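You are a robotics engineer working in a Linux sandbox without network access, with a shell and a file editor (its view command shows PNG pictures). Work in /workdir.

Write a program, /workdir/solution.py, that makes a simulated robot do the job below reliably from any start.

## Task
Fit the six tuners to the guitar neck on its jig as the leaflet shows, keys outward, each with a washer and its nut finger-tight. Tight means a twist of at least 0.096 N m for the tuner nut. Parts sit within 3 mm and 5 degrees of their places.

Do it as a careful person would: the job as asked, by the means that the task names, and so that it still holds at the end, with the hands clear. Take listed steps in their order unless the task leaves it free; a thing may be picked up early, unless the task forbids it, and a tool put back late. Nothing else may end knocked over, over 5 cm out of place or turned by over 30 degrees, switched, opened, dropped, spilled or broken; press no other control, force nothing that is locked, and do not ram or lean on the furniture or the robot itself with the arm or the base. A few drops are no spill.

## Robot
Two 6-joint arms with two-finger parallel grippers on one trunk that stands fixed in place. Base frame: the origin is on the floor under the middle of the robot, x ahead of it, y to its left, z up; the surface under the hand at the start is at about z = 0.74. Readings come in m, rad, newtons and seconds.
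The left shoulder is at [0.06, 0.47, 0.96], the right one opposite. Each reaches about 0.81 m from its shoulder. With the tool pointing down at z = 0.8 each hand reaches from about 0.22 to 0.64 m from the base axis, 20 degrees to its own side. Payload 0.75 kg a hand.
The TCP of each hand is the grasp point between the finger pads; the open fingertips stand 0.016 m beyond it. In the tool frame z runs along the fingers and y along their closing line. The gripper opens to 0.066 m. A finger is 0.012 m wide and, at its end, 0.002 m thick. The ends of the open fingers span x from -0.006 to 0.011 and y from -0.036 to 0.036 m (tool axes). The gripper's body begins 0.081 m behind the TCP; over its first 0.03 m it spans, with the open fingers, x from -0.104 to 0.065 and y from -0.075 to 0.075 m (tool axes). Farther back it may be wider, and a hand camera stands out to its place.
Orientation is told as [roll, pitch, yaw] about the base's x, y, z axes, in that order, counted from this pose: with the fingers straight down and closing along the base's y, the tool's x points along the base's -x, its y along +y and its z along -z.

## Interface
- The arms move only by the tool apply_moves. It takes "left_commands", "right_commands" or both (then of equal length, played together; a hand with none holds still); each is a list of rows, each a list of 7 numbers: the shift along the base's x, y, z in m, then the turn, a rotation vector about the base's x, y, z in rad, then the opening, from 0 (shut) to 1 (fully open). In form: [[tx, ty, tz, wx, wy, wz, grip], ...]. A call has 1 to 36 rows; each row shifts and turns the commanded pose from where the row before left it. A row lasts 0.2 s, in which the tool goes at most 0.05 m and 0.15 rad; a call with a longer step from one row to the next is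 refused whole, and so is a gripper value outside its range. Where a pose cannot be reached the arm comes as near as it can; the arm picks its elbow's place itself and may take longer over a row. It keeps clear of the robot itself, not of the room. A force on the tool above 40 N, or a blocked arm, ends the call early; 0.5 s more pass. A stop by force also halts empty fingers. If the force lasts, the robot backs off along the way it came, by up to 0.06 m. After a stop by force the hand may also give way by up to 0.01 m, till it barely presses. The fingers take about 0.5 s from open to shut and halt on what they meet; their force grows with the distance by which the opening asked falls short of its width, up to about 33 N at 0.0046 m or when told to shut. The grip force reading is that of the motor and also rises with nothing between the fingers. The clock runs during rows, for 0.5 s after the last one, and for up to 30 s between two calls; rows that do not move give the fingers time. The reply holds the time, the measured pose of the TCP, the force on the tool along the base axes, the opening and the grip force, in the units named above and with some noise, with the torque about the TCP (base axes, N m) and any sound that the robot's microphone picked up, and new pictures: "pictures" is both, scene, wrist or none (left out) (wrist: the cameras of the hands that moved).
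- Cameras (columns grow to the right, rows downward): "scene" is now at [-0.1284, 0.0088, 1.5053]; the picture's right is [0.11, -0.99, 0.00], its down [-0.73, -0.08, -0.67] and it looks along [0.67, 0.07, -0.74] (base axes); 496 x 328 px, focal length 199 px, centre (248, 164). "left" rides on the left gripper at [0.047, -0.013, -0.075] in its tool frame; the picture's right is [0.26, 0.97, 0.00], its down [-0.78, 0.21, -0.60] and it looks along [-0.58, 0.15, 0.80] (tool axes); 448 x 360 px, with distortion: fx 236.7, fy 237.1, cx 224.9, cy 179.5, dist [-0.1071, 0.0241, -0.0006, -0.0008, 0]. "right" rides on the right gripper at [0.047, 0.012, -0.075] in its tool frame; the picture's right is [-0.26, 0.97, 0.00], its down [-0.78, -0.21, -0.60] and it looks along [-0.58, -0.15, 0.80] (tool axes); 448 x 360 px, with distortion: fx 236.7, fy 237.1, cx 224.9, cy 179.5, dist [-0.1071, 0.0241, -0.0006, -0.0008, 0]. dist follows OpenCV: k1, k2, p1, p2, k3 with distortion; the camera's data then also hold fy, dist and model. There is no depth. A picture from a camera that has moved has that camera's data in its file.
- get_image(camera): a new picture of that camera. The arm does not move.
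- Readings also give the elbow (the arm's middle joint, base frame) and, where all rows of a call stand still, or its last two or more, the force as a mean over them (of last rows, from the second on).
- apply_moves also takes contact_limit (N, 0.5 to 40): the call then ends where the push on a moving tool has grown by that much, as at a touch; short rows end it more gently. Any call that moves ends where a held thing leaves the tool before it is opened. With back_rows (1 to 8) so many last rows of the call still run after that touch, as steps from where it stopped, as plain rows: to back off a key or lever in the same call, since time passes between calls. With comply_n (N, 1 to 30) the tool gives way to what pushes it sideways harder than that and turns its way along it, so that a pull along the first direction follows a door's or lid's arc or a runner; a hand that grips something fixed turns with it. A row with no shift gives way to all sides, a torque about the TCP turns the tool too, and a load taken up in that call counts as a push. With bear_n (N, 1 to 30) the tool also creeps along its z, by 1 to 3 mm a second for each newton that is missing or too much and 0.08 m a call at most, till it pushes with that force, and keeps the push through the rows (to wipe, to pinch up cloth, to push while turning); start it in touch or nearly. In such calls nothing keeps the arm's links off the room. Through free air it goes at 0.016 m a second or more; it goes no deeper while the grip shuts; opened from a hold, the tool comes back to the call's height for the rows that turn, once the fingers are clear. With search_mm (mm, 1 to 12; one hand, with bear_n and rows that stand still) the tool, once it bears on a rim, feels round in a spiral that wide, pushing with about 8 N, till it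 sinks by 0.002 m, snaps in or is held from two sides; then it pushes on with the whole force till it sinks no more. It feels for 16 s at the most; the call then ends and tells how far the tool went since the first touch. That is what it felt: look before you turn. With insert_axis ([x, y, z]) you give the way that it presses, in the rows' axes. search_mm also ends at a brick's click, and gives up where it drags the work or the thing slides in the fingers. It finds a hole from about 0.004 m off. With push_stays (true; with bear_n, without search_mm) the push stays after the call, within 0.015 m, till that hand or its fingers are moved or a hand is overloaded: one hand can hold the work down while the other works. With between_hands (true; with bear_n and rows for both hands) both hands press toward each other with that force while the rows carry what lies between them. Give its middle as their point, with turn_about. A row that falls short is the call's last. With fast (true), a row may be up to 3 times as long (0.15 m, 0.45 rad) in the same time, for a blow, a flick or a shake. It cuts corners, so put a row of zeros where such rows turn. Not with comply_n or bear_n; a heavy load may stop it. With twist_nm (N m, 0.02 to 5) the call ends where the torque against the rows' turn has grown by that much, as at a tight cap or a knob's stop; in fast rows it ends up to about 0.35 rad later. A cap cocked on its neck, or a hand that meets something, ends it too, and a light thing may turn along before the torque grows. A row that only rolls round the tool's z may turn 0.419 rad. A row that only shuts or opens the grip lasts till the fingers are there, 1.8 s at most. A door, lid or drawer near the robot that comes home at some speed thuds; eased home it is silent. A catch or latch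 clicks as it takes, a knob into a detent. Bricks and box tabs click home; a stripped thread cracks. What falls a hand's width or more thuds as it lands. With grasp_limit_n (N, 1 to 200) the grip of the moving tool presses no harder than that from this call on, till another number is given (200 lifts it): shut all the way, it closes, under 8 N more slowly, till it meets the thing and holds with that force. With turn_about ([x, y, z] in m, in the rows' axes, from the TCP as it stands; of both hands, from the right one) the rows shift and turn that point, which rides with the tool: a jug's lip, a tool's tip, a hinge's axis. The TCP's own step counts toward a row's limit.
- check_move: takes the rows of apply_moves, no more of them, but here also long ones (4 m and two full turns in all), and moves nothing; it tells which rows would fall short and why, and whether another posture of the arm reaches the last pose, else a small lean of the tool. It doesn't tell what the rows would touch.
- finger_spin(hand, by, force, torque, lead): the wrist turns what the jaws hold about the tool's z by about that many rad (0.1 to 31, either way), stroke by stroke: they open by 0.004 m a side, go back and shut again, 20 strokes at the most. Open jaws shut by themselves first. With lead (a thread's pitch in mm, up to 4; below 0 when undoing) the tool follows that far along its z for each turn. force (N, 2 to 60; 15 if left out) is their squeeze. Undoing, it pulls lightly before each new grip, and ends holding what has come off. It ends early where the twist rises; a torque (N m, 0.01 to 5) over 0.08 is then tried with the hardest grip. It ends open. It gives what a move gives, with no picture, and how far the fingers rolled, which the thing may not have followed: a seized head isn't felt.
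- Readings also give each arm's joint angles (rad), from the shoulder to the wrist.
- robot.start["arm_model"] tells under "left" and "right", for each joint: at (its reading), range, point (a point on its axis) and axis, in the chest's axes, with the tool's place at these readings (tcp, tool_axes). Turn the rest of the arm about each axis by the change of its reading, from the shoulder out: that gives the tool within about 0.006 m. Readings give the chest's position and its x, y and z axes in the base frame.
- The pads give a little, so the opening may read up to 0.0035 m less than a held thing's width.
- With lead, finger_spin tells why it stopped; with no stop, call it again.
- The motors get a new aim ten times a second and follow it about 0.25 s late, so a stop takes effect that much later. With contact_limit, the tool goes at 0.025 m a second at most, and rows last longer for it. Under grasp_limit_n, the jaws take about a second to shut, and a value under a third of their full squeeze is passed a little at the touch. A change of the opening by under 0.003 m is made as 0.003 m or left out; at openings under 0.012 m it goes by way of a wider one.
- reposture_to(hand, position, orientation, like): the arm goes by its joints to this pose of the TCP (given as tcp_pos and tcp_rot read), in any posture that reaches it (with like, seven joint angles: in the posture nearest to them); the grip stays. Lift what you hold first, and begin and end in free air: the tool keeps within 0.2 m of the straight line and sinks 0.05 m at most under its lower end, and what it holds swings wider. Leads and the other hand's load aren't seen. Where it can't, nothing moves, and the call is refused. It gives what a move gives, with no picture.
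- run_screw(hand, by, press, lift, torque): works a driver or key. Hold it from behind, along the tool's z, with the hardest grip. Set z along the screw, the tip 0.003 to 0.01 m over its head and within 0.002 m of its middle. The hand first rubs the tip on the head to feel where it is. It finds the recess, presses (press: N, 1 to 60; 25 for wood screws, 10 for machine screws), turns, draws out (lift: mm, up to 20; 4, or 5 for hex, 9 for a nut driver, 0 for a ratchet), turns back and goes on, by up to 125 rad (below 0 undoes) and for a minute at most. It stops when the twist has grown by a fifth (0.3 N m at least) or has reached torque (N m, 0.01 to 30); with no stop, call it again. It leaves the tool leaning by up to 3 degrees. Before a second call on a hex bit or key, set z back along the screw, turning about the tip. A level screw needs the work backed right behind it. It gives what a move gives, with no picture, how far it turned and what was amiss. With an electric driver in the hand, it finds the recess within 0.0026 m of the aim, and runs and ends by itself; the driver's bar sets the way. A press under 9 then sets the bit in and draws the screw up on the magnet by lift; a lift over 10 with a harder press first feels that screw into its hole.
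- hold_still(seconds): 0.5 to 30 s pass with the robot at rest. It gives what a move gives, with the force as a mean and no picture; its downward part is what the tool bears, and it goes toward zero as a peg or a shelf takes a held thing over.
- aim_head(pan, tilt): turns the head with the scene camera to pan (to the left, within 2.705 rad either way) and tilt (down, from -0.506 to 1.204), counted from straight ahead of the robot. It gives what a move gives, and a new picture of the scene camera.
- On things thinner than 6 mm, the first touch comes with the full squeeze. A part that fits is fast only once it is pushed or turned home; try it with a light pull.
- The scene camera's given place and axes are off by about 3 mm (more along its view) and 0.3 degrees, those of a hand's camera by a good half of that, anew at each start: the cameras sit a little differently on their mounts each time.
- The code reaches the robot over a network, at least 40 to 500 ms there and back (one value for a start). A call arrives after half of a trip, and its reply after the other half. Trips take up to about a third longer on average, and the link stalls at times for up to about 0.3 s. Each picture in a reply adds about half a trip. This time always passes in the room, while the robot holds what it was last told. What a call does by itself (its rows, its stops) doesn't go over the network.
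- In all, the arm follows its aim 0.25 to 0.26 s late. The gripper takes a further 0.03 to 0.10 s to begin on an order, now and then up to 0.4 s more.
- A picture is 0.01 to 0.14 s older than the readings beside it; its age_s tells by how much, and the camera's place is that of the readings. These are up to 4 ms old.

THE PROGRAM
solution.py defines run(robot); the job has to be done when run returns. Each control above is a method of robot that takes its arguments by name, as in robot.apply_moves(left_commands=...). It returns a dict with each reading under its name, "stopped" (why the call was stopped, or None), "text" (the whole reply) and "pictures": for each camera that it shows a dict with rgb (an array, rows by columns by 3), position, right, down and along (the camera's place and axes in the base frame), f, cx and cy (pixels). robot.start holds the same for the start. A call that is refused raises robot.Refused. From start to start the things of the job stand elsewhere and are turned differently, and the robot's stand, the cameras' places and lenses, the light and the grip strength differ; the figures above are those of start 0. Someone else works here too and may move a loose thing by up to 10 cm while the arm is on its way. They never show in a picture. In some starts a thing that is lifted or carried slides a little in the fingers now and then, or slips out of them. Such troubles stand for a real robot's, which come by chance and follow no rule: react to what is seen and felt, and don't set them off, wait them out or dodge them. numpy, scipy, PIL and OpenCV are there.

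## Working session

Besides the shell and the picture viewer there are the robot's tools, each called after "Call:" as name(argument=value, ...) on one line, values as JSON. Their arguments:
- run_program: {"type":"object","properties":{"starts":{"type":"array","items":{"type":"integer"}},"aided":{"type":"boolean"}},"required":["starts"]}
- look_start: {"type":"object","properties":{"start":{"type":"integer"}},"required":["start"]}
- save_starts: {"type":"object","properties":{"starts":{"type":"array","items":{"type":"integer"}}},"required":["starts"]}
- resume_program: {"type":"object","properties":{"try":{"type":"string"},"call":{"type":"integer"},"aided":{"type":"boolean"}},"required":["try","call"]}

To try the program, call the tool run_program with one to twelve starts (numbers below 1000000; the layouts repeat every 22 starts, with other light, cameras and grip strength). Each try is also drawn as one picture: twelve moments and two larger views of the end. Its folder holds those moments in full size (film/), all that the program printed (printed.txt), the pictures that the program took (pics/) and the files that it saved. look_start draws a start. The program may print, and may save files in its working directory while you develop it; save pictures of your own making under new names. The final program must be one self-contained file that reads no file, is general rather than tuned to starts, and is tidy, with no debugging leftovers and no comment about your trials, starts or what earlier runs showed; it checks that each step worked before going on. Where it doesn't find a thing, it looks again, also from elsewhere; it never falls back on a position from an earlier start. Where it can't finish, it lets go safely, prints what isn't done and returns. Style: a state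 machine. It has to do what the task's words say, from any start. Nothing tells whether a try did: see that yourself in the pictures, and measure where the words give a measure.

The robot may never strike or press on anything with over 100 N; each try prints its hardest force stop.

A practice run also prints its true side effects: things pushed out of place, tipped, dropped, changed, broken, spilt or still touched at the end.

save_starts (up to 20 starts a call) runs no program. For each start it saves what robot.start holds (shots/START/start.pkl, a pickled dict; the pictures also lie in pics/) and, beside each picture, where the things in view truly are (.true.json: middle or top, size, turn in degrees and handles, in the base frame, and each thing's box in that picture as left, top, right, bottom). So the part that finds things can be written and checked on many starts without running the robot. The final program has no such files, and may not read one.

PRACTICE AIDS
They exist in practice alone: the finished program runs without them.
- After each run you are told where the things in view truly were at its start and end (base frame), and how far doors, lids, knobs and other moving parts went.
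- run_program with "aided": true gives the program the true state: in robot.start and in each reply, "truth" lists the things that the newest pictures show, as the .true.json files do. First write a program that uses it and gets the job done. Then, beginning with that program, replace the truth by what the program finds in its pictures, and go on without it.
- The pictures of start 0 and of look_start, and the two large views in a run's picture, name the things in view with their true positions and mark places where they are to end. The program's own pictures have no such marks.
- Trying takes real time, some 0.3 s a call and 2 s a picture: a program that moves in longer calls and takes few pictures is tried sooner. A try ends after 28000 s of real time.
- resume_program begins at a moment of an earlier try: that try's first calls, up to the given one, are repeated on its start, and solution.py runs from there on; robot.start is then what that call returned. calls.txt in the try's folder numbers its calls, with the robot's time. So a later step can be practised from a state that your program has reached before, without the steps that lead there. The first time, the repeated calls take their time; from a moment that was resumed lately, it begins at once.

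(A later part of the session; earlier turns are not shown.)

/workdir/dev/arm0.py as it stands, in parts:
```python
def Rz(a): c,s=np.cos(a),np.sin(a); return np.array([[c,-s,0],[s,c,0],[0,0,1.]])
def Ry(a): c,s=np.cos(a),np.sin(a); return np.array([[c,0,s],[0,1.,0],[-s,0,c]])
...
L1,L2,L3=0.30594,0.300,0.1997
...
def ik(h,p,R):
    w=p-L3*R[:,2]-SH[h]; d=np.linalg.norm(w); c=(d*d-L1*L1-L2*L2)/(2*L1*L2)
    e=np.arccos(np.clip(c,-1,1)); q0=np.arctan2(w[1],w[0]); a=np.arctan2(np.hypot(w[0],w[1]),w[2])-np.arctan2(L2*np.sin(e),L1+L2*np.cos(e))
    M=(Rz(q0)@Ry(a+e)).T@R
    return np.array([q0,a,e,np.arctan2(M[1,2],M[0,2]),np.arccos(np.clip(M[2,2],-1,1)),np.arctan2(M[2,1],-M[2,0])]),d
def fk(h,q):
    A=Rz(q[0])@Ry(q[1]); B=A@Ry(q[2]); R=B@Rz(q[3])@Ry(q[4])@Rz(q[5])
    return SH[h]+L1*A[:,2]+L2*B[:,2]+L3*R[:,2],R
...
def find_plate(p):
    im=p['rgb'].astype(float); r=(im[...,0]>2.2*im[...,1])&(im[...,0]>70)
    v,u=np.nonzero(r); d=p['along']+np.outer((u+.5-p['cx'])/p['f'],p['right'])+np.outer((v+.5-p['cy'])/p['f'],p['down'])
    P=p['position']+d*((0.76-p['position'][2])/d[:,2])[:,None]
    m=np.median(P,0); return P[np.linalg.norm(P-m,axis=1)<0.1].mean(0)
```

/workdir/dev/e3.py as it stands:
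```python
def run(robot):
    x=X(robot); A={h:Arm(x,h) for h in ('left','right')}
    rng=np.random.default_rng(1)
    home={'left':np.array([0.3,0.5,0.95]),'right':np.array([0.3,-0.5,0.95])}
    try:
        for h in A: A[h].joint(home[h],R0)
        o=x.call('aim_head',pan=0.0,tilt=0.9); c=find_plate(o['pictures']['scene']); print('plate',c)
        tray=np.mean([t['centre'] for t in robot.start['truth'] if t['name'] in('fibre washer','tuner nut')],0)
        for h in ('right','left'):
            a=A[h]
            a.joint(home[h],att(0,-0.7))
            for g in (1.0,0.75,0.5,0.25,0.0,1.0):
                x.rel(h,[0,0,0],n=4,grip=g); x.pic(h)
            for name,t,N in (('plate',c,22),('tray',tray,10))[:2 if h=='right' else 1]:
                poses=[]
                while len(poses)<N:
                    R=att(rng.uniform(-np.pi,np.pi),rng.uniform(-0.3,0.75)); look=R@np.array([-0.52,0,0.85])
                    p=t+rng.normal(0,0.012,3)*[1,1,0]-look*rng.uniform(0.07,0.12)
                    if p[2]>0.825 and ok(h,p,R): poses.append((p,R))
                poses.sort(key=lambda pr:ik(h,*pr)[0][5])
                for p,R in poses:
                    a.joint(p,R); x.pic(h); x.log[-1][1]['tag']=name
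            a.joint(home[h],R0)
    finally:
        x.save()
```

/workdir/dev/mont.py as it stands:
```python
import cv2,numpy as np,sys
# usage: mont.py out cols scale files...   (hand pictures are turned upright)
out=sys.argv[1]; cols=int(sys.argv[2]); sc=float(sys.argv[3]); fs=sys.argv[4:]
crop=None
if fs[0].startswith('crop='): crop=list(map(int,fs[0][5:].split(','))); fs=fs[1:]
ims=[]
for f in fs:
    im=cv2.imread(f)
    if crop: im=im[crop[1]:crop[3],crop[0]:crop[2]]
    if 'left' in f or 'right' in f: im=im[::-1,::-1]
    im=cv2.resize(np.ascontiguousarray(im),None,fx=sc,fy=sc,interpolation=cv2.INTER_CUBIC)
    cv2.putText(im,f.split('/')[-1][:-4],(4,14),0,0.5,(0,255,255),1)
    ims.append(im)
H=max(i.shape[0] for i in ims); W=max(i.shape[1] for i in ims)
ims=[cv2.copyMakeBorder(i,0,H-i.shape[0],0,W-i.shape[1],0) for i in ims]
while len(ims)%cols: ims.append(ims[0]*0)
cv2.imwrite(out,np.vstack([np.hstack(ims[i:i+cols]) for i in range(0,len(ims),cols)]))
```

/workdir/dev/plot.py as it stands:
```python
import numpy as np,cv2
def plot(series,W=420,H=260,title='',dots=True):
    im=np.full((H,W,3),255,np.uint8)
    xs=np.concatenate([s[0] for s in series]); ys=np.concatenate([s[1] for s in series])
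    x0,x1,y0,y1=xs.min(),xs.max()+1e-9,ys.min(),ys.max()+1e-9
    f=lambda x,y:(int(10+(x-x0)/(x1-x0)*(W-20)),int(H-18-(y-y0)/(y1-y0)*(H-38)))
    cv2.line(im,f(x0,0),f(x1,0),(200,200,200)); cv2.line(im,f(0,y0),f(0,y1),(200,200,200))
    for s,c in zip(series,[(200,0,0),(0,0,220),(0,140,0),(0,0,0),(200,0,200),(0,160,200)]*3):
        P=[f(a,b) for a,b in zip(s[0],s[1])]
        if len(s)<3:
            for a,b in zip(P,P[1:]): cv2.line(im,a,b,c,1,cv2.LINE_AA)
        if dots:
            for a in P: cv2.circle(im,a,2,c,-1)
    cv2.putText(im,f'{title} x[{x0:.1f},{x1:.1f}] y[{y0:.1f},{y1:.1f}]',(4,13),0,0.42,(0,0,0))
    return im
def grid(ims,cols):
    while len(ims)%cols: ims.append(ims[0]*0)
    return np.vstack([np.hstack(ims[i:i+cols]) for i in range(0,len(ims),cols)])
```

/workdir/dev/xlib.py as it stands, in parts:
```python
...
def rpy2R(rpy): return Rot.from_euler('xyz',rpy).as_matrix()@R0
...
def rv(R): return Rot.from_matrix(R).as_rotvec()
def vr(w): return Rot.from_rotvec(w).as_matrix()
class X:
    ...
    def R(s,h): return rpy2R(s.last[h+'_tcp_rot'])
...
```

Call:
run_program(starts=[7,11], aided=true)

```text
start 7: the program ran to its end; ended at 277 s after 144 calls; force stops 0; side effects: none; picture: runs/005_start7/film.png
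truly, at the start (base frame, m): guitar neck middle [0.248, 0.327, 0.754], turned -87.0 degrees; tuner middle [0.549, -0.098, 0.762], turned -51.0 degrees; fibre washer middle [0.427, -0.203, 0.761], turned -97.0 degrees; tuner middle [0.401, -0.385, 0.762], turned 83.0 degrees; fibre washer middle [0.461, -0.207, 0.761], turned -97.0 degrees; tuner middle [0.337, -0.317, 0.762], turned -59.0 degrees; fibre washer middle [0.495, -0.211, 0.761], turned -97.0 degrees; tuner middle [0.335, -0.176, 0.762], turned 41.0 degrees; fibre washer middle [0.423, -0.237, 0.761], turned -97.0 degrees; tuner middle [0.64, -0.169, 0.762], turned 9.0 degrees; fibre washer middle [0.457, -0.241, 0.761], turned -97.0 degrees; tuner middle [0.282, -0.406, 0.762], turned -30.0 degrees; tuner nut middle [0.419, -0.271, 0.763], turned -97.0 degrees; tuner nut middle [0.453, -0.275, 0.763], turned -97.0 degrees; tuner nut middle [0.487, -0.278, 0.763], turned -97.0 degrees; tuner nut middle [0.415, -0.304, 0.763], turned -97.0 degrees
truly, at the end (base frame, m): guitar neck middle [0.248, 0.327, 0.754], turned -87.0 degrees; tuner middle [0.549, -0.098, 0.762], turned -51.0 degrees; fibre washer middle [0.427, -0.203, 0.761], turned -97.0 degrees; tuner middle [0.401, -0.385, 0.762], turned 83.0 degrees; fibre washer middle [0.461, -0.207, 0.761], turned -97.0 degrees; tuner middle [0.337, -0.317, 0.762], turned -59.0 degrees; tuner middle [0.335, -0.176, 0.762], turned 41.0 degrees; fibre washer middle [0.423, -0.237, 0.761], turned -97.0 degrees; tuner middle [0.64, -0.169, 0.762], turned 9.0 degrees; fibre washer middle [0.457, -0.241, 0.761], turned -97.0 degrees; tuner middle [0.282, -0.406, 0.762], turned -30.0 degrees; tuner nut middle [0.419, -0.271, 0.763], turned -97.0 degrees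; peg board middle [0.455, -0.258, 0.752], turned -97.0 degrees
plate [ 0.38147614 -0.03715402  0.76      ]

start 11: the program ran to its end; ended at 259 s after 144 calls; force stops 0; side effects: none; picture: runs/005_start11/film.png
truly, at the start (base frame, m): guitar neck middle [0.245, 0.094, 0.754], turned -98.0 degrees; tuner middle [0.335, -0.425, 0.762], turned 178.0 degrees; fibre washer middle [0.429, -0.201, 0.761], turned -90.0 degrees; tuner middle [0.551, -0.128, 0.762], turned -134.0 degrees; fibre washer middle [0.463, -0.201, 0.761], turned -90.0 degrees; tuner middle [0.363, -0.215, 0.762], turned 15.0 degrees; fibre washer middle [0.497, -0.201, 0.761], turned -90.0 degrees; tuner middle [0.673, -0.192, 0.762], turned -118.0 degrees; fibre washer middle [0.429, -0.235, 0.761], turned -90.0 degrees; tuner middle [0.565, -0.288, 0.762], turned 39.0 degrees; fibre washer middle [0.463, -0.235, 0.761], turned -90.0 degrees; tuner middle [0.322, -0.356, 0.762], turned -79.0 degrees; fibre washer middle [0.497, -0.235, 0.761], turned -90.0 degrees; tuner nut middle [0.429, -0.269, 0.763], turned -90.0 degrees; tuner nut middle [0.463, -0.269, 0.763], turned -90.0 degrees; tuner nut middle [0.497, -0.269, 0.763], turned -90.0 degrees
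truly, at the end (base frame, m): guitar neck middle [0.245, 0.094, 0.754], turned -98.0 degrees; tuner middle [0.335, -0.425, 0.762], turned 178.0 degrees; fibre washer middle [0.429, -0.201, 0.761], turned -90.0 degrees; tuner middle [0.551, -0.128, 0.762], turned -134.0 degrees; fibre washer middle [0.463, -0.201, 0.761], turned -90.0 degrees; tuner middle [0.368, -0.163, 0.762], turned 23.0 degrees; tuner middle [0.673, -0.192, 0.762], turned -118.0 degrees; fibre washer middle [0.429, -0.235, 0.761], turned -90.0 degrees; tuner middle [0.565, -0.288, 0.762], turned 39.0 degrees; fibre washer middle [0.463, -0.235, 0.761], turned -90.0 degrees; tuner middle [0.322, -0.356, 0.762], turned -79.0 degrees; tuner nut middle [0.429, -0.269, 0.763], turned -90.0 degrees; peg board middle [0.463, -0.252, 0.752], turned -90.0 degrees; tail block middle [0.358, 0.895, 0.76], turned 0.0 degrees
plate [ 0.38802538 -0.0362117   0.76      ]
```

```bash
cd /workdir; P=runs/005_start7/pics; ls $P/*right.png | wc -l; F=($(ls $P/*right.png)); python3 dev/mont.py v/a.png 4 1 ${F[1]} ${F[3]} ${F[5]} ${F[6]} ${F[7]} ${F[10]} ${F[14]} ${F[20]} ${F[25]} ${F[29]} ${F[32]} ${F[36]}; python3 -c "
import cv2
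im=cv2.imread('runs/005_start7/film.png'); print(im.shape)"; ls runs/005_start7/film
```

```text
39
(1000, 1280, 3)
00_0s.png
01_15s.png
02_33s.png
03_56s.png
04_74s.png
05_92s.png
06_104s.png
07_132s.png
08_162s.png
09_198s.png
10_240s.png
11_277s.png
```

View /workdir/v/a.png

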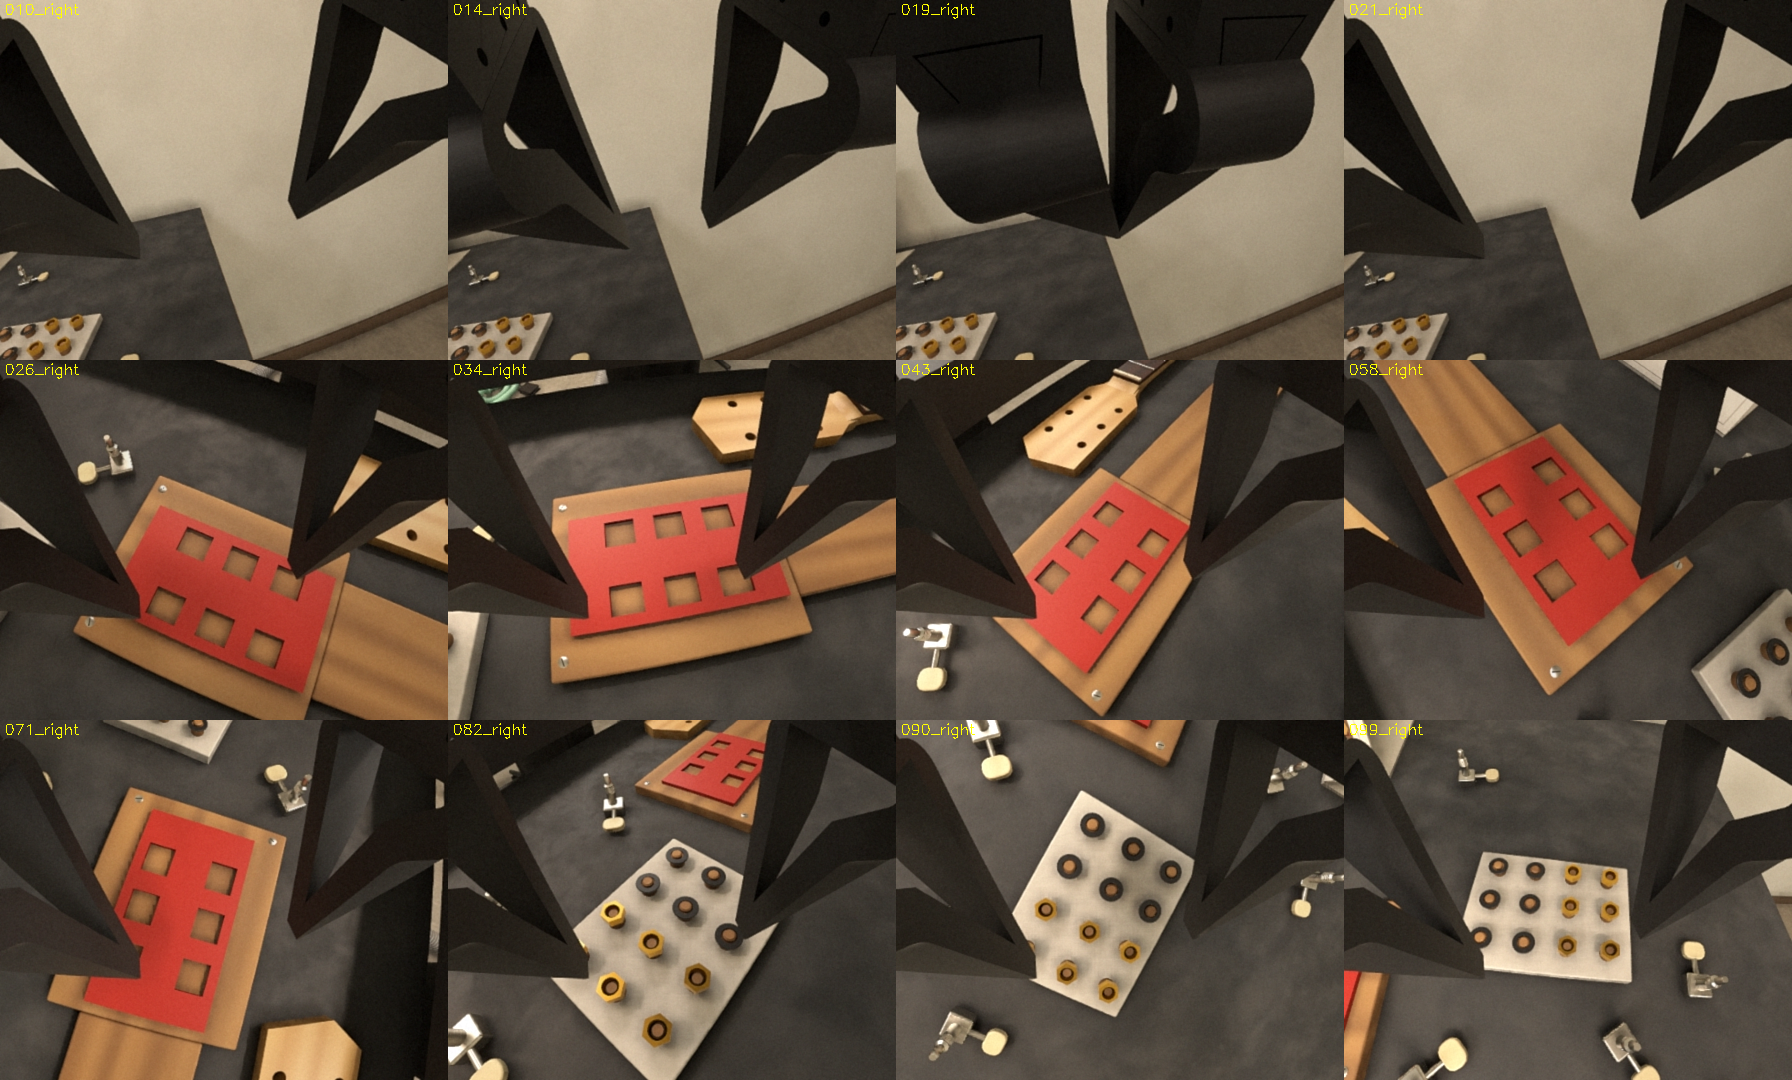

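```bash
cd /workdir/dev && cat > vis0.py <<'EOF'
from scipy.ndimage import map_coordinates
from scipy.optimize import least_squares
class Cam:
    def __init__(s,p):
        s.rgb=p['rgb']; s.C=np.array(p['position'],float); u,_,v=np.linalg.svd(np.array([p['right'],p['down'],p['along']]).T); s.R=u@v
        s.f=np.array([p['f'],p.get('fy',p['f'])]); s.c=np.array([p['cx'],p['cy']]); s.k=np.array(p.get('dist',[0]*5),float)
    def pc(s,Q):
        z=np.maximum(Q[...,2],1e-3); x=Q[...,0]/z; y=Q[...,1]/z; r2=np.minimum(x*x+y*y,4); k=s.k; g=1+r2*(k[0]+r2*(k[1]+r2*k[4]))
        return np.stack([x*g+2*k[2]*x*y+k[3]*(r2+2*x*x),y*g+k[2]*(r2+2*y*y)+2*k[3]*x*y],-1)*s.f+s.c
    def proj(s,P,C=None,R=None):
        return s.pc((np.asarray(P)-(s.C if C is None else C))@(s.R if R is None else R))
    def rays(s,uv):
        K=np.array([[s.f[0],0,s.c[0]],[0,s.f[1],s.c[1]],[0,0,1]])
        n=cv2.undistortPointsIter(np.asarray(uv,float).reshape(-1,1,2),K,s.k,None,None,(3,30,1e-8)).reshape(-1,2)
        return np.c_[n,np.ones(len(n))]
    def onz(s,uv,z):
        d=s.rays(uv)@s.R.T; return s.C+d*((z-s.C[2])/d[:,2])[:,None]
    def rect(s,c,half,res,yaw=0):
        n=int(2*half/res); g=(np.arange(n)-n/2+.5)*res; a,b=np.meshgrid(-g,-g,indexing='ij')
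        uv=s.proj(np.stack([a,b,0*a],-1)@Rz(yaw).T+c).astype(np.float32)
        return cv2.remap(s.rgb,uv[...,0],uv[...,1],cv2.INTER_CUBIC)
def edges(F,uv,n,rad,minstep):
    t=np.arange(-rad-1,rad+1.01,0.5); P=uv[:,None]+n[:,None]*t[None,:,None]
    pr=map_coordinates(F,[P[...,1],P[...,0]],order=1,cval=np.nan)
    g=pr[:,4:]-pr[:,:-4]; tt=t[2:-2]; bad=np.isnan(g); g=np.where(bad,-9,g)
    i=np.clip(g.argmax(1),1,len(tt)-2); r=np.arange(len(g)); a,b,c=g[r,i-1],g[r,i],g[r,i+1]
    off=tt[i]+0.25*(a-c)/np.minimum(a-2*b+c,-1e-9)
    good=(b>minstep)&(b>=a)&(b>=c)&(a>-8)&(c>-8)
    return uv+n*np.where(good,off,0)[:,None],good
def load(run):
    return pickle.load(open(f'/workdir/runs/{run}/log.pkl','rb'))
def shots(L,tag=None,h=None):
    out=[];last=L[0][2]
    for i,(n,k,o) in enumerate(L):
        if 'left_tcp_pos' in o: last=o
        for c,p in o.get('pictures',{}).items():
            if (tag is None or k.get('tag')==tag) and (h is None or c==h):
                m=Cam(p); m.h=c; m.o=last; m.i=i; out.append(m)
    return out
def sv(name,im): cv2.imwrite('/workdir/v/'+name,im[...,::-1])
EOF
cat > pre.py <<'EOF'
for _f in ('xlib.py','arm0.py','vis0.py'): exec(open('/workdir/dev/'+_f).read())
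from plot import *
import sys
np.set_printoptions(suppress=True,linewidth=200,precision=2)
EOF
cat > a4.py <<'EOF'
exec(open('pre.py').read())
L=load('005_start7'); S=shots(L,'plate','right')
ims=[S[i].rect(np.array([0.382,-0.037,0.76]),0.11,0.0005) for i in (0,3,8,14)]
for im in ims:
    for k in range(20,440,40): im[k,::4]=255; im[::4,k]=255
sv('a.png',grid(ims,4))
EOF
python3 a4.py
```

```text
(no output)
```

View /workdir/v/a.png

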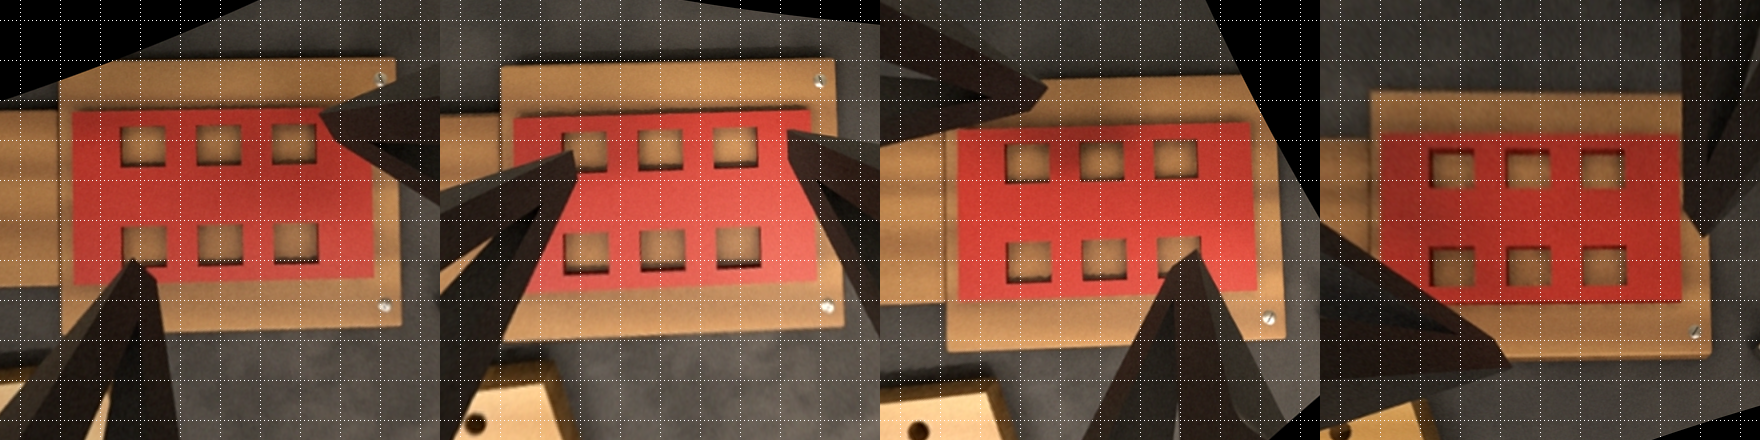

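```bash
cd /workdir/dev && cat > a5.py <<'EOF'
exec(open('pre.py').read())
def rectpts(x0,x1,y0,y1,step,sign):
    P=[];N=[]
    for a,b,n in (((x0,y0),(x1,y0),(0,-1)),((x1,y0),(x1,y1),(1,0)),((x1,y1),(x0,y1),(0,1)),((x0,y1),(x0,y0),(-1,0))):
        k=step; t=np.linspace(0.12,0.88,k)[:,None]; P.append(np.array(a)*(1-t)+np.array(b)*t); N.append(np.tile(n,(k,1))*sign)
    return np.vstack(P),np.vstack(N)
def model(g):
    w,l,px,hx,ya,yb,th=g[:7]; P,N=rectpts(-hx,hx,ya,yb,30,1); P=[P];N=[N]
    for i in (-1,1):
        for j in (-1,0,1):
            a,b=rectpts(i*px-w/2,i*px+w/2,j*.038-l/2,j*.038+l/2,6,-1); P.append(a);N.append(b)
    P=np.vstack(P);N=np.vstack(N); return np.c_[P,0*P[:,0]],np.c_[N,0*N[:,0]]
def pts(g,C):
    P,N=model(g); vis=((C-P)*N).sum(1)>0; return P,N,vis
def measure(m,g,rad):
    P,N,vis=pts(g,m.Cj); P=P-np.outer(vis,[0,0,g[6]])*0
    uv=m.proj(P,m.Cj,m.Rj); T=np.cross(N,[0,0,1]); t=m.proj(P+T*1e-4,m.Cj,m.Rj)-uv; n=np.c_[t[:,1],-t[:,0]]; n/=np.linalg.norm(n,axis=1)[:,None]
    n*=-np.sign(((m.proj(P+N*1e-4,m.Cj,m.Rj)-uv)*n).sum(1))[:,None]
    e,good=edges(m.F,uv,n,rad,12)
    out=map_coordinates(m.rgb[...,0].astype(float),(e-n*5).T[::-1],order=1); good&=out>60
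    return e,n,good,vis
def fit(m,g,rads):
    for rad in rads:
        e,n,good,vis=measure(m,g,rad); P,_=model(g); w=np.where(vis,0.3 if rad>3 else 0.0,1)*good
        r=least_squares(lambda d:w*((m.proj(P,m.Cj+d[:3],vr(d[3:])@m.Rj)-e)*n).sum(1),np.zeros(6),loss='cauchy',f_scale=max(0.3,rad/5),x_scale=0.01)
        m.Cj=m.Cj+r.x[:3]; m.Rj=vr(r.x[3:])@m.Rj
    m.e,m.n,m.w,m.vis,m.good=e,n,w,vis,good; m.rms=np.median(np.abs(r.fun[w>0]))*1.48
g=np.array([0.0205,0.0225,0.025,0.043,-0.077,0.073,0.003])
ALL=[]
for run in sys.argv[1:]:
    L=load(run); c=find_plate([o for n,k,o in L if n=='aim_head'][0]['pictures']['scene'])+[0,0.002,0]
    for m in shots(L,'plate'):
        im=m.rgb.astype(float); m.F=im[...,0]-1.45*im[...,1]; m.run=run; m.c0=c
        R=m.rect(c,0.12,0.001).astype(float); red=((R[...,0]-1.9*R[...,1]>0)&(R[...,0]>80)).astype(np.float32)*2-1; red[R[...,0]<70]=0
        T=np.full((110,170),-1,np.float32); T[12:98,12:162]=1
        for i in (30,80):
            for j in (47,85,123): T[i-10:i+10,j-11:j+11]=-3
        s=cv2.matchTemplate(red,T,cv2.TM_CCORR); i,j=np.unravel_index(s.argmax(),s.shape)
        m.Cj=m.C-(c+[(120-i-55)*.001,(120-j-85)*.001,0]); m.Rj=m.R.copy(); fit(m,g,[10,8,5,3,2]); ALL.append(m)
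for it in range(3):
    J=[];r=[]
    for m in ALL:
        if m.rms>0.4: continue
        f=lambda gg,d:m.w*((m.proj(model(gg)[0],m.Cj+d[:3],vr(d[3:])@m.Rj)-m.e)*m.n).sum(1)+gg[7]*m.w
        g8=np.r_[g,0]; r0=f(g8,np.zeros(6)); k=np.abs(r0)<0.8
        Jg=np.array([(f(g8+1e-6*e,np.zeros(6))-r0)/1e-6 for e in np.eye(8)]).T[k]; Jp=np.array([(f(g8,1e-6*e)-r0)/1e-6 for e in np.eye(6)]).T[k]
        Pn=np.eye(k.sum())-Jp@np.linalg.pinv(Jp); J.append(Pn@Jg); r.append(Pn@r0[k])
    d=-np.linalg.lstsq(np.vstack(J)[:,:7],np.concatenate(r),rcond=1e-6)[0]; g=g+d; print(g*1e3,np.std(np.concatenate(r)))
    for m in ALL: fit(m,g,[3,2,2])
print(np.array([m.rms for m in ALL]))
pickle.dump([dict(run=m.run,h=m.h,o={k:v for k,v in m.o.items() if k!='pictures'},C=m.C,R=m.R,Cj=m.Cj,Rj=m.Rj,c0=m.c0,rms=m.rms,n=(m.w>0).sum()) for m in ALL],open('poses.pkl','wb'))
EOF
python3 a5.py 005_start7 005_start11
cat > a6.py <<'EOF'
exec(open('pre.py').read())
np.set_printoptions(precision=1)
D=pickle.load(open('poses.pkl','rb'))
for d in D[:44]:
    h=d['h']; p=np.array(d['o'][h+'_tcp_pos']); R=rpy2R(d['o'][h+'_tcp_rot']); E=d['Rj']@d['R'].T
    pt=d['Cj']+d['c0']+E@(p-d['C']); q=ik(h,p,R)[0]
    print(h[0],np.degrees(q).round(0),'dp',(pt-p)*1e3,'w base',np.degrees(rv(E)),'w tool',np.degrees(rv(E))@R,'dq',np.degrees(ik(h,pt,E@R)[0]-q),round(d['rms'],2))
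EOF
python3 a6.py
```

```text
[ 20.48  22.65  24.99  43.12 -77.05  73.03   3.  ] 0.12850120935121753
[ 20.48  22.65  24.99  43.11 -77.04  73.03   3.  ] 0.12089184223332292
[ 20.48  22.65  24.99  43.11 -77.04  73.03   3.  ] 0.12064995551280645
[0.13 0.14 0.15 0.15 0.08 0.14 0.11 0.1  0.13 0.11 0.15 0.14 0.13 0.12 0.12 0.13 0.13 0.11 0.14 0.12 0.11 0.13 0.1  0.13 0.11 0.13 0.12 0.13 0.14 0.1  0.11 0.09 0.13 0.1  0.13 0.14 0.16 0.1  0.15
 0.16 0.12 0.13 0.14 0.13 0.18 0.16 0.18 0.14 0.12 0.13 0.16 0.15 0.11 0.15 0.15 0.15 0.13 0.14 0.14 0.14 0.17 0.11 0.14 0.15 0.15 0.11 0.1  0.09 0.1  0.17 0.13 0.09 0.13 0.08 0.12 0.09 0.08 0.09
 0.1  0.12 0.1  0.12 0.08 0.14 0.12 0.12 0.1  0.09]
r [  54.   44.   76.   -8.   42. -159.] dp [-14.7   3.4   0.7] w base [-1.1 -1.1 -1. ] w tool [-1.8  0.2  0.5] dq [ 2.4 -0.8  1.3 -3.7  0.4  5.6] 0.13
r [  56.   50.   60.  -11.   61. -133.] dp [-12.3   3.9   1.6] w base [-1.3 -1.3 -1.5] w tool [-1.9  1.   1.1] dq [ 2.2 -0.3  0.4 -2.6  1.1  4.4] 0.14
r [  48.   65.   33.    2.   85. -132.] dp [-12.6   2.6   0.9] w base [-2.2 -1.3 -1.9] w tool [-2.1  1.3  2. ] dq [ 1.9 -1.3  2.4 -2.2 -0.3  4.2] 0.15
r [  53.   56.   54.  -10.   64. -129.] dp [-12.5   3.6   1.5] w base [-1.3 -1.6 -1.5] w tool [-1.7  1.4  1.3] dq [ 2.1 -0.7  1.3 -2.6  0.4  4.6] 0.15
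r [  52.   56.   55.   -7.   68. -113.] dp [-11.5   3.7   1.6] w base [-1.6 -1.6 -1.5] w tool [-1.4  1.9  1.4] dq [ 2.1 -0.5  0.8 -2.4  0.6  4.4] 0.08
r [ 61.  50.  62. -28.  66. -95.] dp [-10.2   5.8   3.3] w base [-0.5 -2.1 -1.3] w tool [-0.6  2.1  1.3] dq [ 2.1  0.1 -0.2 -2.3  1.5  4. ] 0.14
r [ 62.  50.  64. -31.  63. -94.] dp [-11.3   6.1   3.1] w base [-0.1 -2.4 -1.2] w tool [-0.3  2.4  1.3] dq [ 2.3 -0.   0.3 -2.7  1.2  4.6] 0.11
r [ 51.  57.  46.  -9.  79. -90.] dp [-9.8  3.6  1.7] w base [-1.5 -1.7 -1.8] w tool [-0.4  2.2  1.8] dq [ 1.8 -0.4  0.7 -2.2  0.5  4.1] 0.1
r [ 59.  66.  37. -20.  86. -71.] dp [-8.3  4.4  3. ] w base [-1.1 -2.4 -1.7] w tool [0.3 2.4 2.1] dq [ 1.7  0.3 -0.6 -2.1  1.5  3.7] 0.13
r [ 52.  58.  50.  -7.  78. -65.] dp [-8.   3.4  1.8] w base [-1.8 -1.8 -1.5] w tool [0.5 2.3 1.7] dq [ 1.7 -0.1  0.1 -2.2  0.9  3.8] 0.11
r [ 52.  53.  59.  -3.  74. -41.] dp [-6.8  2.1  1.8] w base [-1.9 -1.5 -1.4] w tool [1.3 2.  1.6] dq [ 1.6 -0.1  0.  -2.1  0.9  3.7] 0.15
r [ 49.  42.  83.   5.  49. -26.] dp [-7.5  1.9  0.4] w base [-1.4 -0.6 -0.7] w tool [1.1 1.2 0.6] dq [ 1.6 -0.3  0.3 -2.2  0.5  3.6] 0.14
r [ 50.  43.  78.   3.  54. -21.] dp [-6.7  1.3  0.5] w base [-1.5 -0.8 -1. ] w tool [1.4 1.1 0.9] dq [ 1.4 -0.3  0.3 -2.2  0.5  3.6] 0.13
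r [ 54.  57.  52.  -3.  84. -14.] dp [-5.7  0.4  1.5] w base [-2.  -1.9 -1.4] w tool [2.1 1.2 2. ] dq [ 1.4 -0.2  0.3 -2.   0.7  3.5] 0.12
r [56. 44. 73. -1. 63. 23.] dp [-5.7 -1.1  1.4] w base [-1.6 -1.3 -1.2] w tool [ 2.  -0.2  1.2] dq [ 1.3 -0.4  0.5 -2.1  0.6  3.4] 0.12
r [58. 49. 61.  1. 72. 49.] dp [-6.7 -2.7  0.8] w base [-1.6 -1.6 -1.4] w tool [ 1.8 -1.3  1.5] dq [ 1.3 -0.8  1.4 -2.2  0.   3.5] 0.13
r [ 64.  42.  78. -10.  57.  64.] dp [-6.3 -1.3  2.9] w base [-0.8 -1.5 -1. ] w tool [ 1.  -1.3  0.9] dq [ 1.4 -0.7  0.8 -2.   0.5  3.4] 0.13
r [59. 50. 61.  5. 71. 76.] dp [-8.4 -3.6  0.6] w base [-1.8 -1.5 -1.3] w tool [ 1.1 -2.   1.5] dq [ 1.4 -1.1  1.8 -2.2 -0.2  3.6] 0.11
r [44. 51. 65. 33. 61. 89.] dp [-15.5  -3.3  -3.1] w base [-2.4  0.1 -0.7] w tool [ 0.8 -2.   1.2] dq [ 1.6 -1.6  3.  -1.8 -1.1  2.9] 0.14
r [ 44.  38.  88.  38.  35. 112.] dp [-18.    0.9  -2.3] w base [-1.5  0.6 -0.2] w tool [ 0.2 -1.6  0.5] dq [ 2.1 -1.3  2.1 -2.3 -0.8  3.9] 0.12
r [ 45.  36.  92.  42.  27. 116.] dp [-18.9   2.5  -2.2] w base [-1.1  0.6 -0.1] w tool [ 0.2 -1.3  0.3] dq [ 2.3 -1.2  2.  -2.6 -1.1  4.2] 0.11
r [ 48.  45.  74.  14.  45. 142.] dp [-15.9  -0.2  -1.2] w base [-1.6 -0.4 -0.9] w tool [-1.  -1.4  0.6] dq [ 2.1 -1.4  2.4 -2.8 -0.8  4.4] 0.13
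l [ -56.   52.   64.   -6.   36. -169.] dp [-8.3  4.5  6.3] w base [-4.9  3.9  5.8] w tool [-2.1  2.6 -7.9] dq [ 0.4 -3.   5.3 -5.4 -4.4 -2.8] 0.1
l [ -56.   46.   78.   -8.   22. -168.] dp [-5.   5.9  5.9] w base [-4.7  3.6  6.5] w tool [-0.9  2.4 -8.4] dq [ 0.3 -2.4  4.2 -4.9 -3.9 -3.5] 0.13
l [ -56.   50.   70.  -13.   33. -157.] dp [-6.5  3.9  7. ] w base [-4.6  3.7  6.3] w tool [-1.5  3.  -7.9] dq [ 0.4 -2.7  4.7 -6.1 -4.1 -2.1] 0.11
l [ -54.   67.   34.  -14.   69. -130.] dp [-10.6   1.5   9. ] w base [-5.   4.   4.8] w tool [-1.5  5.8 -5.3] dq [ 0.9 -5.2  9.7 -6.8 -6.6 -0.4] 0.13
l [ -49.   53.   70.  -50.   37. -100.] dp [ 2.6  4.1 10.5] w base [-4.   3.3  7.2] w tool [ 2.2  4.4 -7.4] dq [ 0.7 -2.5  4.8 -9.6 -3.7  2.1] 0.12
l [-48.  70.  32. -32.  79. -88.] dp [-5.9 -1.1 12.8] w base [-5.   3.7  5.1] w tool [ 3.3  6.3 -3.8] dq [ 1.2 -5.1  9.8 -7.3 -6.2  1.6] 0.13
l [-68.  60.  48.  14.  69. -73.] dp [-10.2   0.4   2.1] w base [-4.5  5.   4.7] w tool [ 3.3  5.2 -5.4] dq [ 1.2 -2.5  3.7 -6.4 -3.1 -2. ] 0.14
l [-62.  63.  38.  -1.  81. -67.] dp [-10.8  -2.5   5.1] w base [-4.6  4.6  4.4] w tool [ 4.3  5.2 -4.2] dq [ 1.2 -3.2  5.3 -6.5 -4.1 -1.7] 0.1
l [-64.  63.  36.   4.  80. -63.] dp [-10.6  -1.3   4.3] w base [-4.8  4.9  4.1] w tool [ 4.6  4.9 -4.3] dq [ 1.3 -3.3  5.5 -6.6 -4.2 -1.7] 0.11
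l [-58.  63.  42.  -0.  78. -24.] dp [-10.4  -6.    4.8] w base [-4.9  4.3  4.8] w tool [ 6.7  0.9 -4.5] dq [ 1.1 -2.3  3.7 -6.6 -3.4 -1.8] 0.09
l [-59.  61.  48.   1.  71. -18.] dp [-10.   -6.2   4.8] w base [-4.9  4.3  5.2] w tool [ 6.4  0.1 -5.2] dq [ 1.  -2.   3.1 -6.6 -3.1 -1.9] 0.13
l [-59.  60.  44.  -0.  80. -12.] dp [-11.4  -7.1   4.8] w base [-4.8  4.4  4.7] w tool [ 6.8 -0.5 -4.3] dq [ 1.  -2.1  3.2 -6.7 -3.  -1.9] 0.1
l [-58.  60.  50.   0.  67.  -3.] dp [-9.6 -7.1  5.5] w base [-4.9  4.3  5.2] w tool [ 6.  -1.6 -5.5] dq [ 0.9 -1.8  2.6 -6.6 -2.8 -1.9] 0.13
l [-52.  49.  66.  -8.  59.  42.] dp [-9.7 -9.1  9.1] w base [-5.   3.7  5.8] w tool [ 2.7 -5.1 -6.2] dq [ 0.5 -1.8  2.3 -6.5 -2.5 -2.2] 0.14
l [-72.  68.  31.  38.  90.  77.] dp [-18.    2.3 -10.9] w base [-4.1  5.3  3.3] w tool [ 1.1 -6.7 -3.1] dq [ 0.3 -2.8  4.9 -6.6 -2.6 -4. ] 0.16
l [-68.  69.  32.  33.  80.  92.] dp [-18.8   1.9  -7.8] w base [-4.4  5.   3.6] w tool [-0.7 -6.2 -4.3] dq [ 0.2 -3.2  5.7 -6.  -3.  -4.1] 0.1
l [-68.  53.  70.  48.  41.  98.] dp [-14.2   7.5  -5.5] w base [-4.1  4.8  5.5] w tool [-0.8 -3.5 -7.6] dq [-0.1 -1.6  2.8 -4.4 -1.2 -4.8] 0.15
l [-63.  58.  53.  27.  54. 118.] dp [-16.9   3.3  -2.8] w base [-4.7  4.7  4.7] w tool [-2.9 -3.7 -6.7] dq [ 0.2 -2.7  4.6 -5.1 -2.8 -4.1] 0.16
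l [-59.  68.  31.  10.  76. 120.] dp [-20.3  -2.1   1.6] w base [-4.9  4.4  4.1] w tool [-4.1 -4.4 -4.8] dq [ 0.2 -4.5  8.1 -6.  -5.2 -3.4] 0.12
l [-62.  50.  70.  29.  35. 131.] dp [-12.7   5.3  -0.3] w base [-4.5  4.7  5.3] w tool [-2.5 -1.5 -7.9] dq [ 0.1 -2.1  3.6 -4.1 -2.3 -4.7] 0.13
l [-60.  55.  52.  15.  55. 142.] dp [-16.3   1.9   1.1] w base [-4.9  4.6  4.6] w tool [-4.3 -1.9 -6.6] dq [ 0.3 -3.1  5.2 -5.4 -3.5 -3.5] 0.14
l [-60.  54.  58.  18.  46. 143.] dp [-14.6   3.4   0.9] w base [-4.8  4.6  5. ] w tool [-3.7 -1.4 -7.3] dq [ 0.3 -2.7  4.6 -5.  -3.1 -3.9] 0.13
```

```bash
cd /workdir/dev && cat > a7.py <<'EOF'
exec(open('pre.py').read())
D=pickle.load(open('poses.pkl','rb'))
for d in D:
    h=d['h']; d['p']=np.array(d['o'][h+'_tcp_pos']); d['Rt']=rpy2R(d['o'][h+'_tcp_rot'])
for h in('right','left'):
    E=[d for d in D if d['h']==h]; m=np.array([d['Rt'].T@(d['C']-d['p']) for d in E]); print(h,m.mean(0)*1e3,m.std(0)*1e3)
    r=Rot.from_matrix([d['Rt'].T@d['R'] for d in E]); M=r.mean(); print(np.array2string(M.as_matrix(),precision=4),np.degrees((r*M.inv()).as_rotvec()).std(0), np.array2string(M.as_rotvec(),precision=4))
    for d in E: d['m']=m.mean(0); d['M']=M.as_matrix(); Rt=d['R']@d['M'].T; d['q']=ik(h,d['C']-Rt@d['m'],Rt)[0]
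def grav(h,q):
    A=Rz(q[0])@Ry(q[1]); B=A@Ry(q[2]); R=B@Rz(q[3])@Ry(q[4])@Rz(q[5]); y=A[:,1]; g=np.array([0,0,-1.])
    e=L1*A[:,2]; w=e+L2*B[:,2]; c=w+0.09*R[:,2]
    t1=np.cross(0.8*e*0.7+1.0*(e+w)/2+0.9*c,g)@y; t2=np.cross(1.0*(w-e)/2+0.9*(c-e),g)@y; t3=np.cross(0.9*(c-w),g)@B[:,2]; t4=np.cross(0.9*(c-w),g)@(B@Rz(q[3]))[:,1]
    return np.array([0,t1,t2,t3,t4,0])*9.8
for run in sorted(set(d['run'] for d in D)):
  for mode in (0,1,2):
    E=[d for d in D if d['run']==run]
    def res(x):
        out=[]
        for d in E:
            k=x[4:28] if d['h']=='right' else x[28:52]
            q=d['q']+k[:6]+(mode>=1)*k[12:18]*grav(d['h'],d['q']); p,R=fk(d['h'],q); p=p+(mode>=2)*k[18:21]
            C=p+R@(d['m']+k[6:9]); Rc=R@vr(k[9:12])@d['M']; J=Rz(x[3]); Ct=J@d['Cj']+d['c0']+x[:3]; e=rv(J@d['Rj']@Rc.T)
            out.append(np.r_[Ct-C+np.cross(e,Rc[:,2]*0.1),e*0.1])
        return np.r_[np.ravel(out),x*1e-3]*1e3
    r=least_squares(res,np.zeros(52),x_scale=0.01); x=r.x; R_=r.fun[:len(E)*6].reshape(-1,6)
    print(run,mode,'jig',x[:3]*1e3,np.degrees(x[3]).round(2),'rms R',R_[:22].std(0),'L',R_[22:].std(0))
    for k in (x[4:28],x[28:52]): print('   dq',np.degrees(k[:6]),'cam',k[6:9]*1e3,np.degrees(k[9:12]),'sag',k[13:17]*1e3,k[18:21]*1e3)
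EOF
python3 a7.py
```

```text
right [ 47.43  12.68 -76.13] [0.53 0.67 0.28]
[[-0.2561 -0.7759 -0.5765]
 [ 0.9667 -0.2054 -0.1529]
 [ 0.0002 -0.5964  0.8027]] [0.1  0.1  0.07] [-0.4478 -0.5822  1.7593]
left [ 47.22 -12.33 -76.11] [0.49 0.61 0.29]
[[ 0.2559 -0.7759 -0.5766]
 [ 0.9667  0.2053  0.1528]
 [-0.0002 -0.5965  0.8026]] [0.07 0.1  0.08] [-0.5437 -0.4183  1.2644]
005_start11 0 jig [ 9.44  2.52 -3.29] 0.12 rms R [0.48 0.26 0.32 0.1  0.3  0.08] L [0.27 0.2  0.4  0.19 0.18 0.1 ]
   dq [-0.11  0.06 -0.68  1.45 -1.12  0.65] cam [ 0.76  1.28 -0.6 ] [-0.13 -0.08  0.64] sag [ 0.  0.  0. -0.] [0. 0. 0.]
   dq [-1.05  0.44 -0.08  3.75 -1.44  0.39] cam [ 0.68 -0.51 -3.99] [0.04 0.17 0.39] sag [0. 0. 0. 0.] [0. 0. 0.]
005_start11 1 jig [ 9.87  2.86 -2.84] 0.14 rms R [0.46 0.23 0.34 0.11 0.31 0.08] L [0.25 0.19 0.38 0.17 0.2  0.1 ]
   dq [-0.13  0.11 -0.24  1.47 -1.02  0.62] cam [ 0.75  1.24 -0.8 ] [-0.14 -0.09  0.62] sag [ 0.08 -3.   -1.39  4.81] [0. 0. 0.]
   dq [-0.99  0.18  0.36  3.73 -1.39  0.41] cam [ 0.7  -0.48 -4.5 ] [0.03 0.11 0.41] sag [ 0.49 -2.1  -6.09 -3.83] [0. 0. 0.]
005_start11 2 jig [ 8.33  2.64 -0.75] 0.4 rms R [0.4  0.2  0.34 0.1  0.28 0.1 ] L [0.27 0.2  0.34 0.18 0.18 0.09]
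   dq [-0.28 -0.41 -0.14  1.52 -0.97  0.41] cam [ 0.82  1.02 -1.  ] [-0.03 -0.09  0.41] sag [ 0.38 -1.92  0.2  -1.94] [-1.73  1.5   0.35]
   dq [-0.36 -0.14  0.38  3.68 -1.35  0.59] cam [ 0.81 -0.29 -4.68] [-0.08  0.09  0.59] sag [ 0.62 -1.4  -6.27 -7.35] [-6.59 -4.15  0.4 ]
005_start7 0 jig [14.94 -5.27 -3.86] -0.26 rms R [0.25 0.13 0.25 0.17 0.2  0.06] L [0.2  0.26 0.29 0.11 0.14 0.19]
   dq [ 0.06  0.3  -0.21 -2.29  0.52  1.26] cam [-2.73 -2.19  1.15] [-0.07  0.05  1.27] sag [-0.  0.  0.  0.] [-0. -0.  0.]
   dq [ 1.69 -0.17 -0.45 -6.24 -1.2  -0.57] cam [-5.56  0.59  3.55] [ 0.17 -0.02 -0.56] sag [0. 0. 0. 0.] [0. 0. 0.]
005_start7 1 jig [14.86 -5.08 -3.88] -0.23 rms R [0.23 0.12 0.23 0.17 0.21 0.06] L [0.21 0.25 0.29 0.12 0.14 0.18]
   dq [ 0.08  0.44 -0.19 -2.29  0.55  1.26] cam [-2.74 -2.21  1.17] [-0.07  0.04  1.26] sag [-0.23 -0.29  1.6  -3.45] [-0. -0.  0.]
   dq [ 1.69 -0.15 -0.75 -6.24 -1.23 -0.58] cam [-5.56  0.57  3.53] [ 0.18 -0.02 -0.58] sag [-0.1   1.68  0.06 -2.66] [0. 0. 0.]
005_start7 2 jig [ 8.96 -5.18 -3.1 ] -0.67 rms R [0.23 0.13 0.23 0.15 0.18 0.07] L [0.2  0.24 0.27 0.14 0.16 0.16]
   dq [-0.17  0.43 -0.2  -2.3   0.64  1.35] cam [-2.69 -2.11  0.68] [-0.11  0.02  1.35] sag [-0.16 -0.81 -1.16 -3.78] [-8.    1.19 -0.08]
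   dq [ 1.08  0.29 -0.77 -6.21 -1.34 -0.67] cam [-5.7   0.48  4.12] [ 0.23  0.02 -0.66] sag [-0.37  0.91  1.43  2.26] [-0.96  3.99  3.17]
```

```bash
cd /workdir/dev && cat > a8.py <<'EOF'
exec(open('pre.py').read())
ims=[]
for run in ('005_start7','005_start11'):
    L=load(run)
    for h in ('right','left'):
        S=shots(L,None,h); S=[m for m in S if m.i>0]
        m=S[0]; p=np.array(m.o[h+'_tcp_pos']); R=rpy2R(m.o[h+'_tcp_rot']); print(run,h,R.T@(m.C-p)*1e3,np.degrees(rv(R.T@m.R)),m.f,m.c,[s.o[h+'_opening'] for s in S[:6]])
        C=R.T@(m.C-p); Rc=R.T@m.R
        mx=np.max([s.rgb for s in S if s.o[h+'_opening']>0.065],0)
        for sg in (-1,1):
            xs=np.arange(-0.016,0.028,0.0002); zs=np.arange(-0.04,0.024,0.0002); Z,X_=np.meshgrid(zs,xs,indexing='ij')
            uv=m.proj(np.stack([X_,0*X_+sg*0.033,Z],-1),C,Rc).astype(np.float32)
            im=(255*(cv2.remap(mx,uv[...,0],uv[...,1],cv2.INTER_CUBIC)/255.)**0.6).astype(np.uint8)
            im[200,::3]=(0,255,0); im[280,::3]=(0,255,0); im[::3,80]=(0,255,0); im[::3,50]=(0,255,255); im[::3,110]=(0,255,255); ims.append(im)
sv('a.png',grid(ims,8))
EOF
python3 a8.py
```

```text
005_start7 right [ 47.03  11.5  -76.39] [-25.8  -33.38 100.78] [236.7 237.1] [224.9 179.5] [0.066, 0.0499, 0.0329, 0.017, 0.0, 0.0657]
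005_start7 left [ 47.73 -12.18 -76.54] [-31.24 -24.14  72.36] [236.7 237.1] [224.9 179.5] [0.066, 0.0499, 0.0329, 0.017, 0.0, 0.066]
005_start11 right [ 46.33  11.72 -75.86] [-25.62 -33.34 100.74] [236.7 237.1] [224.9 179.5] [0.066, 0.0501, 0.033, 0.0171, 0.0, 0.066]
005_start11 left [ 47.49 -13.13 -76.45] [-31.15 -23.99  72.4 ] [236.7 237.1] [224.9 179.5] [0.066, 0.0501, 0.033, 0.0171, 0.0, 0.0657]
```

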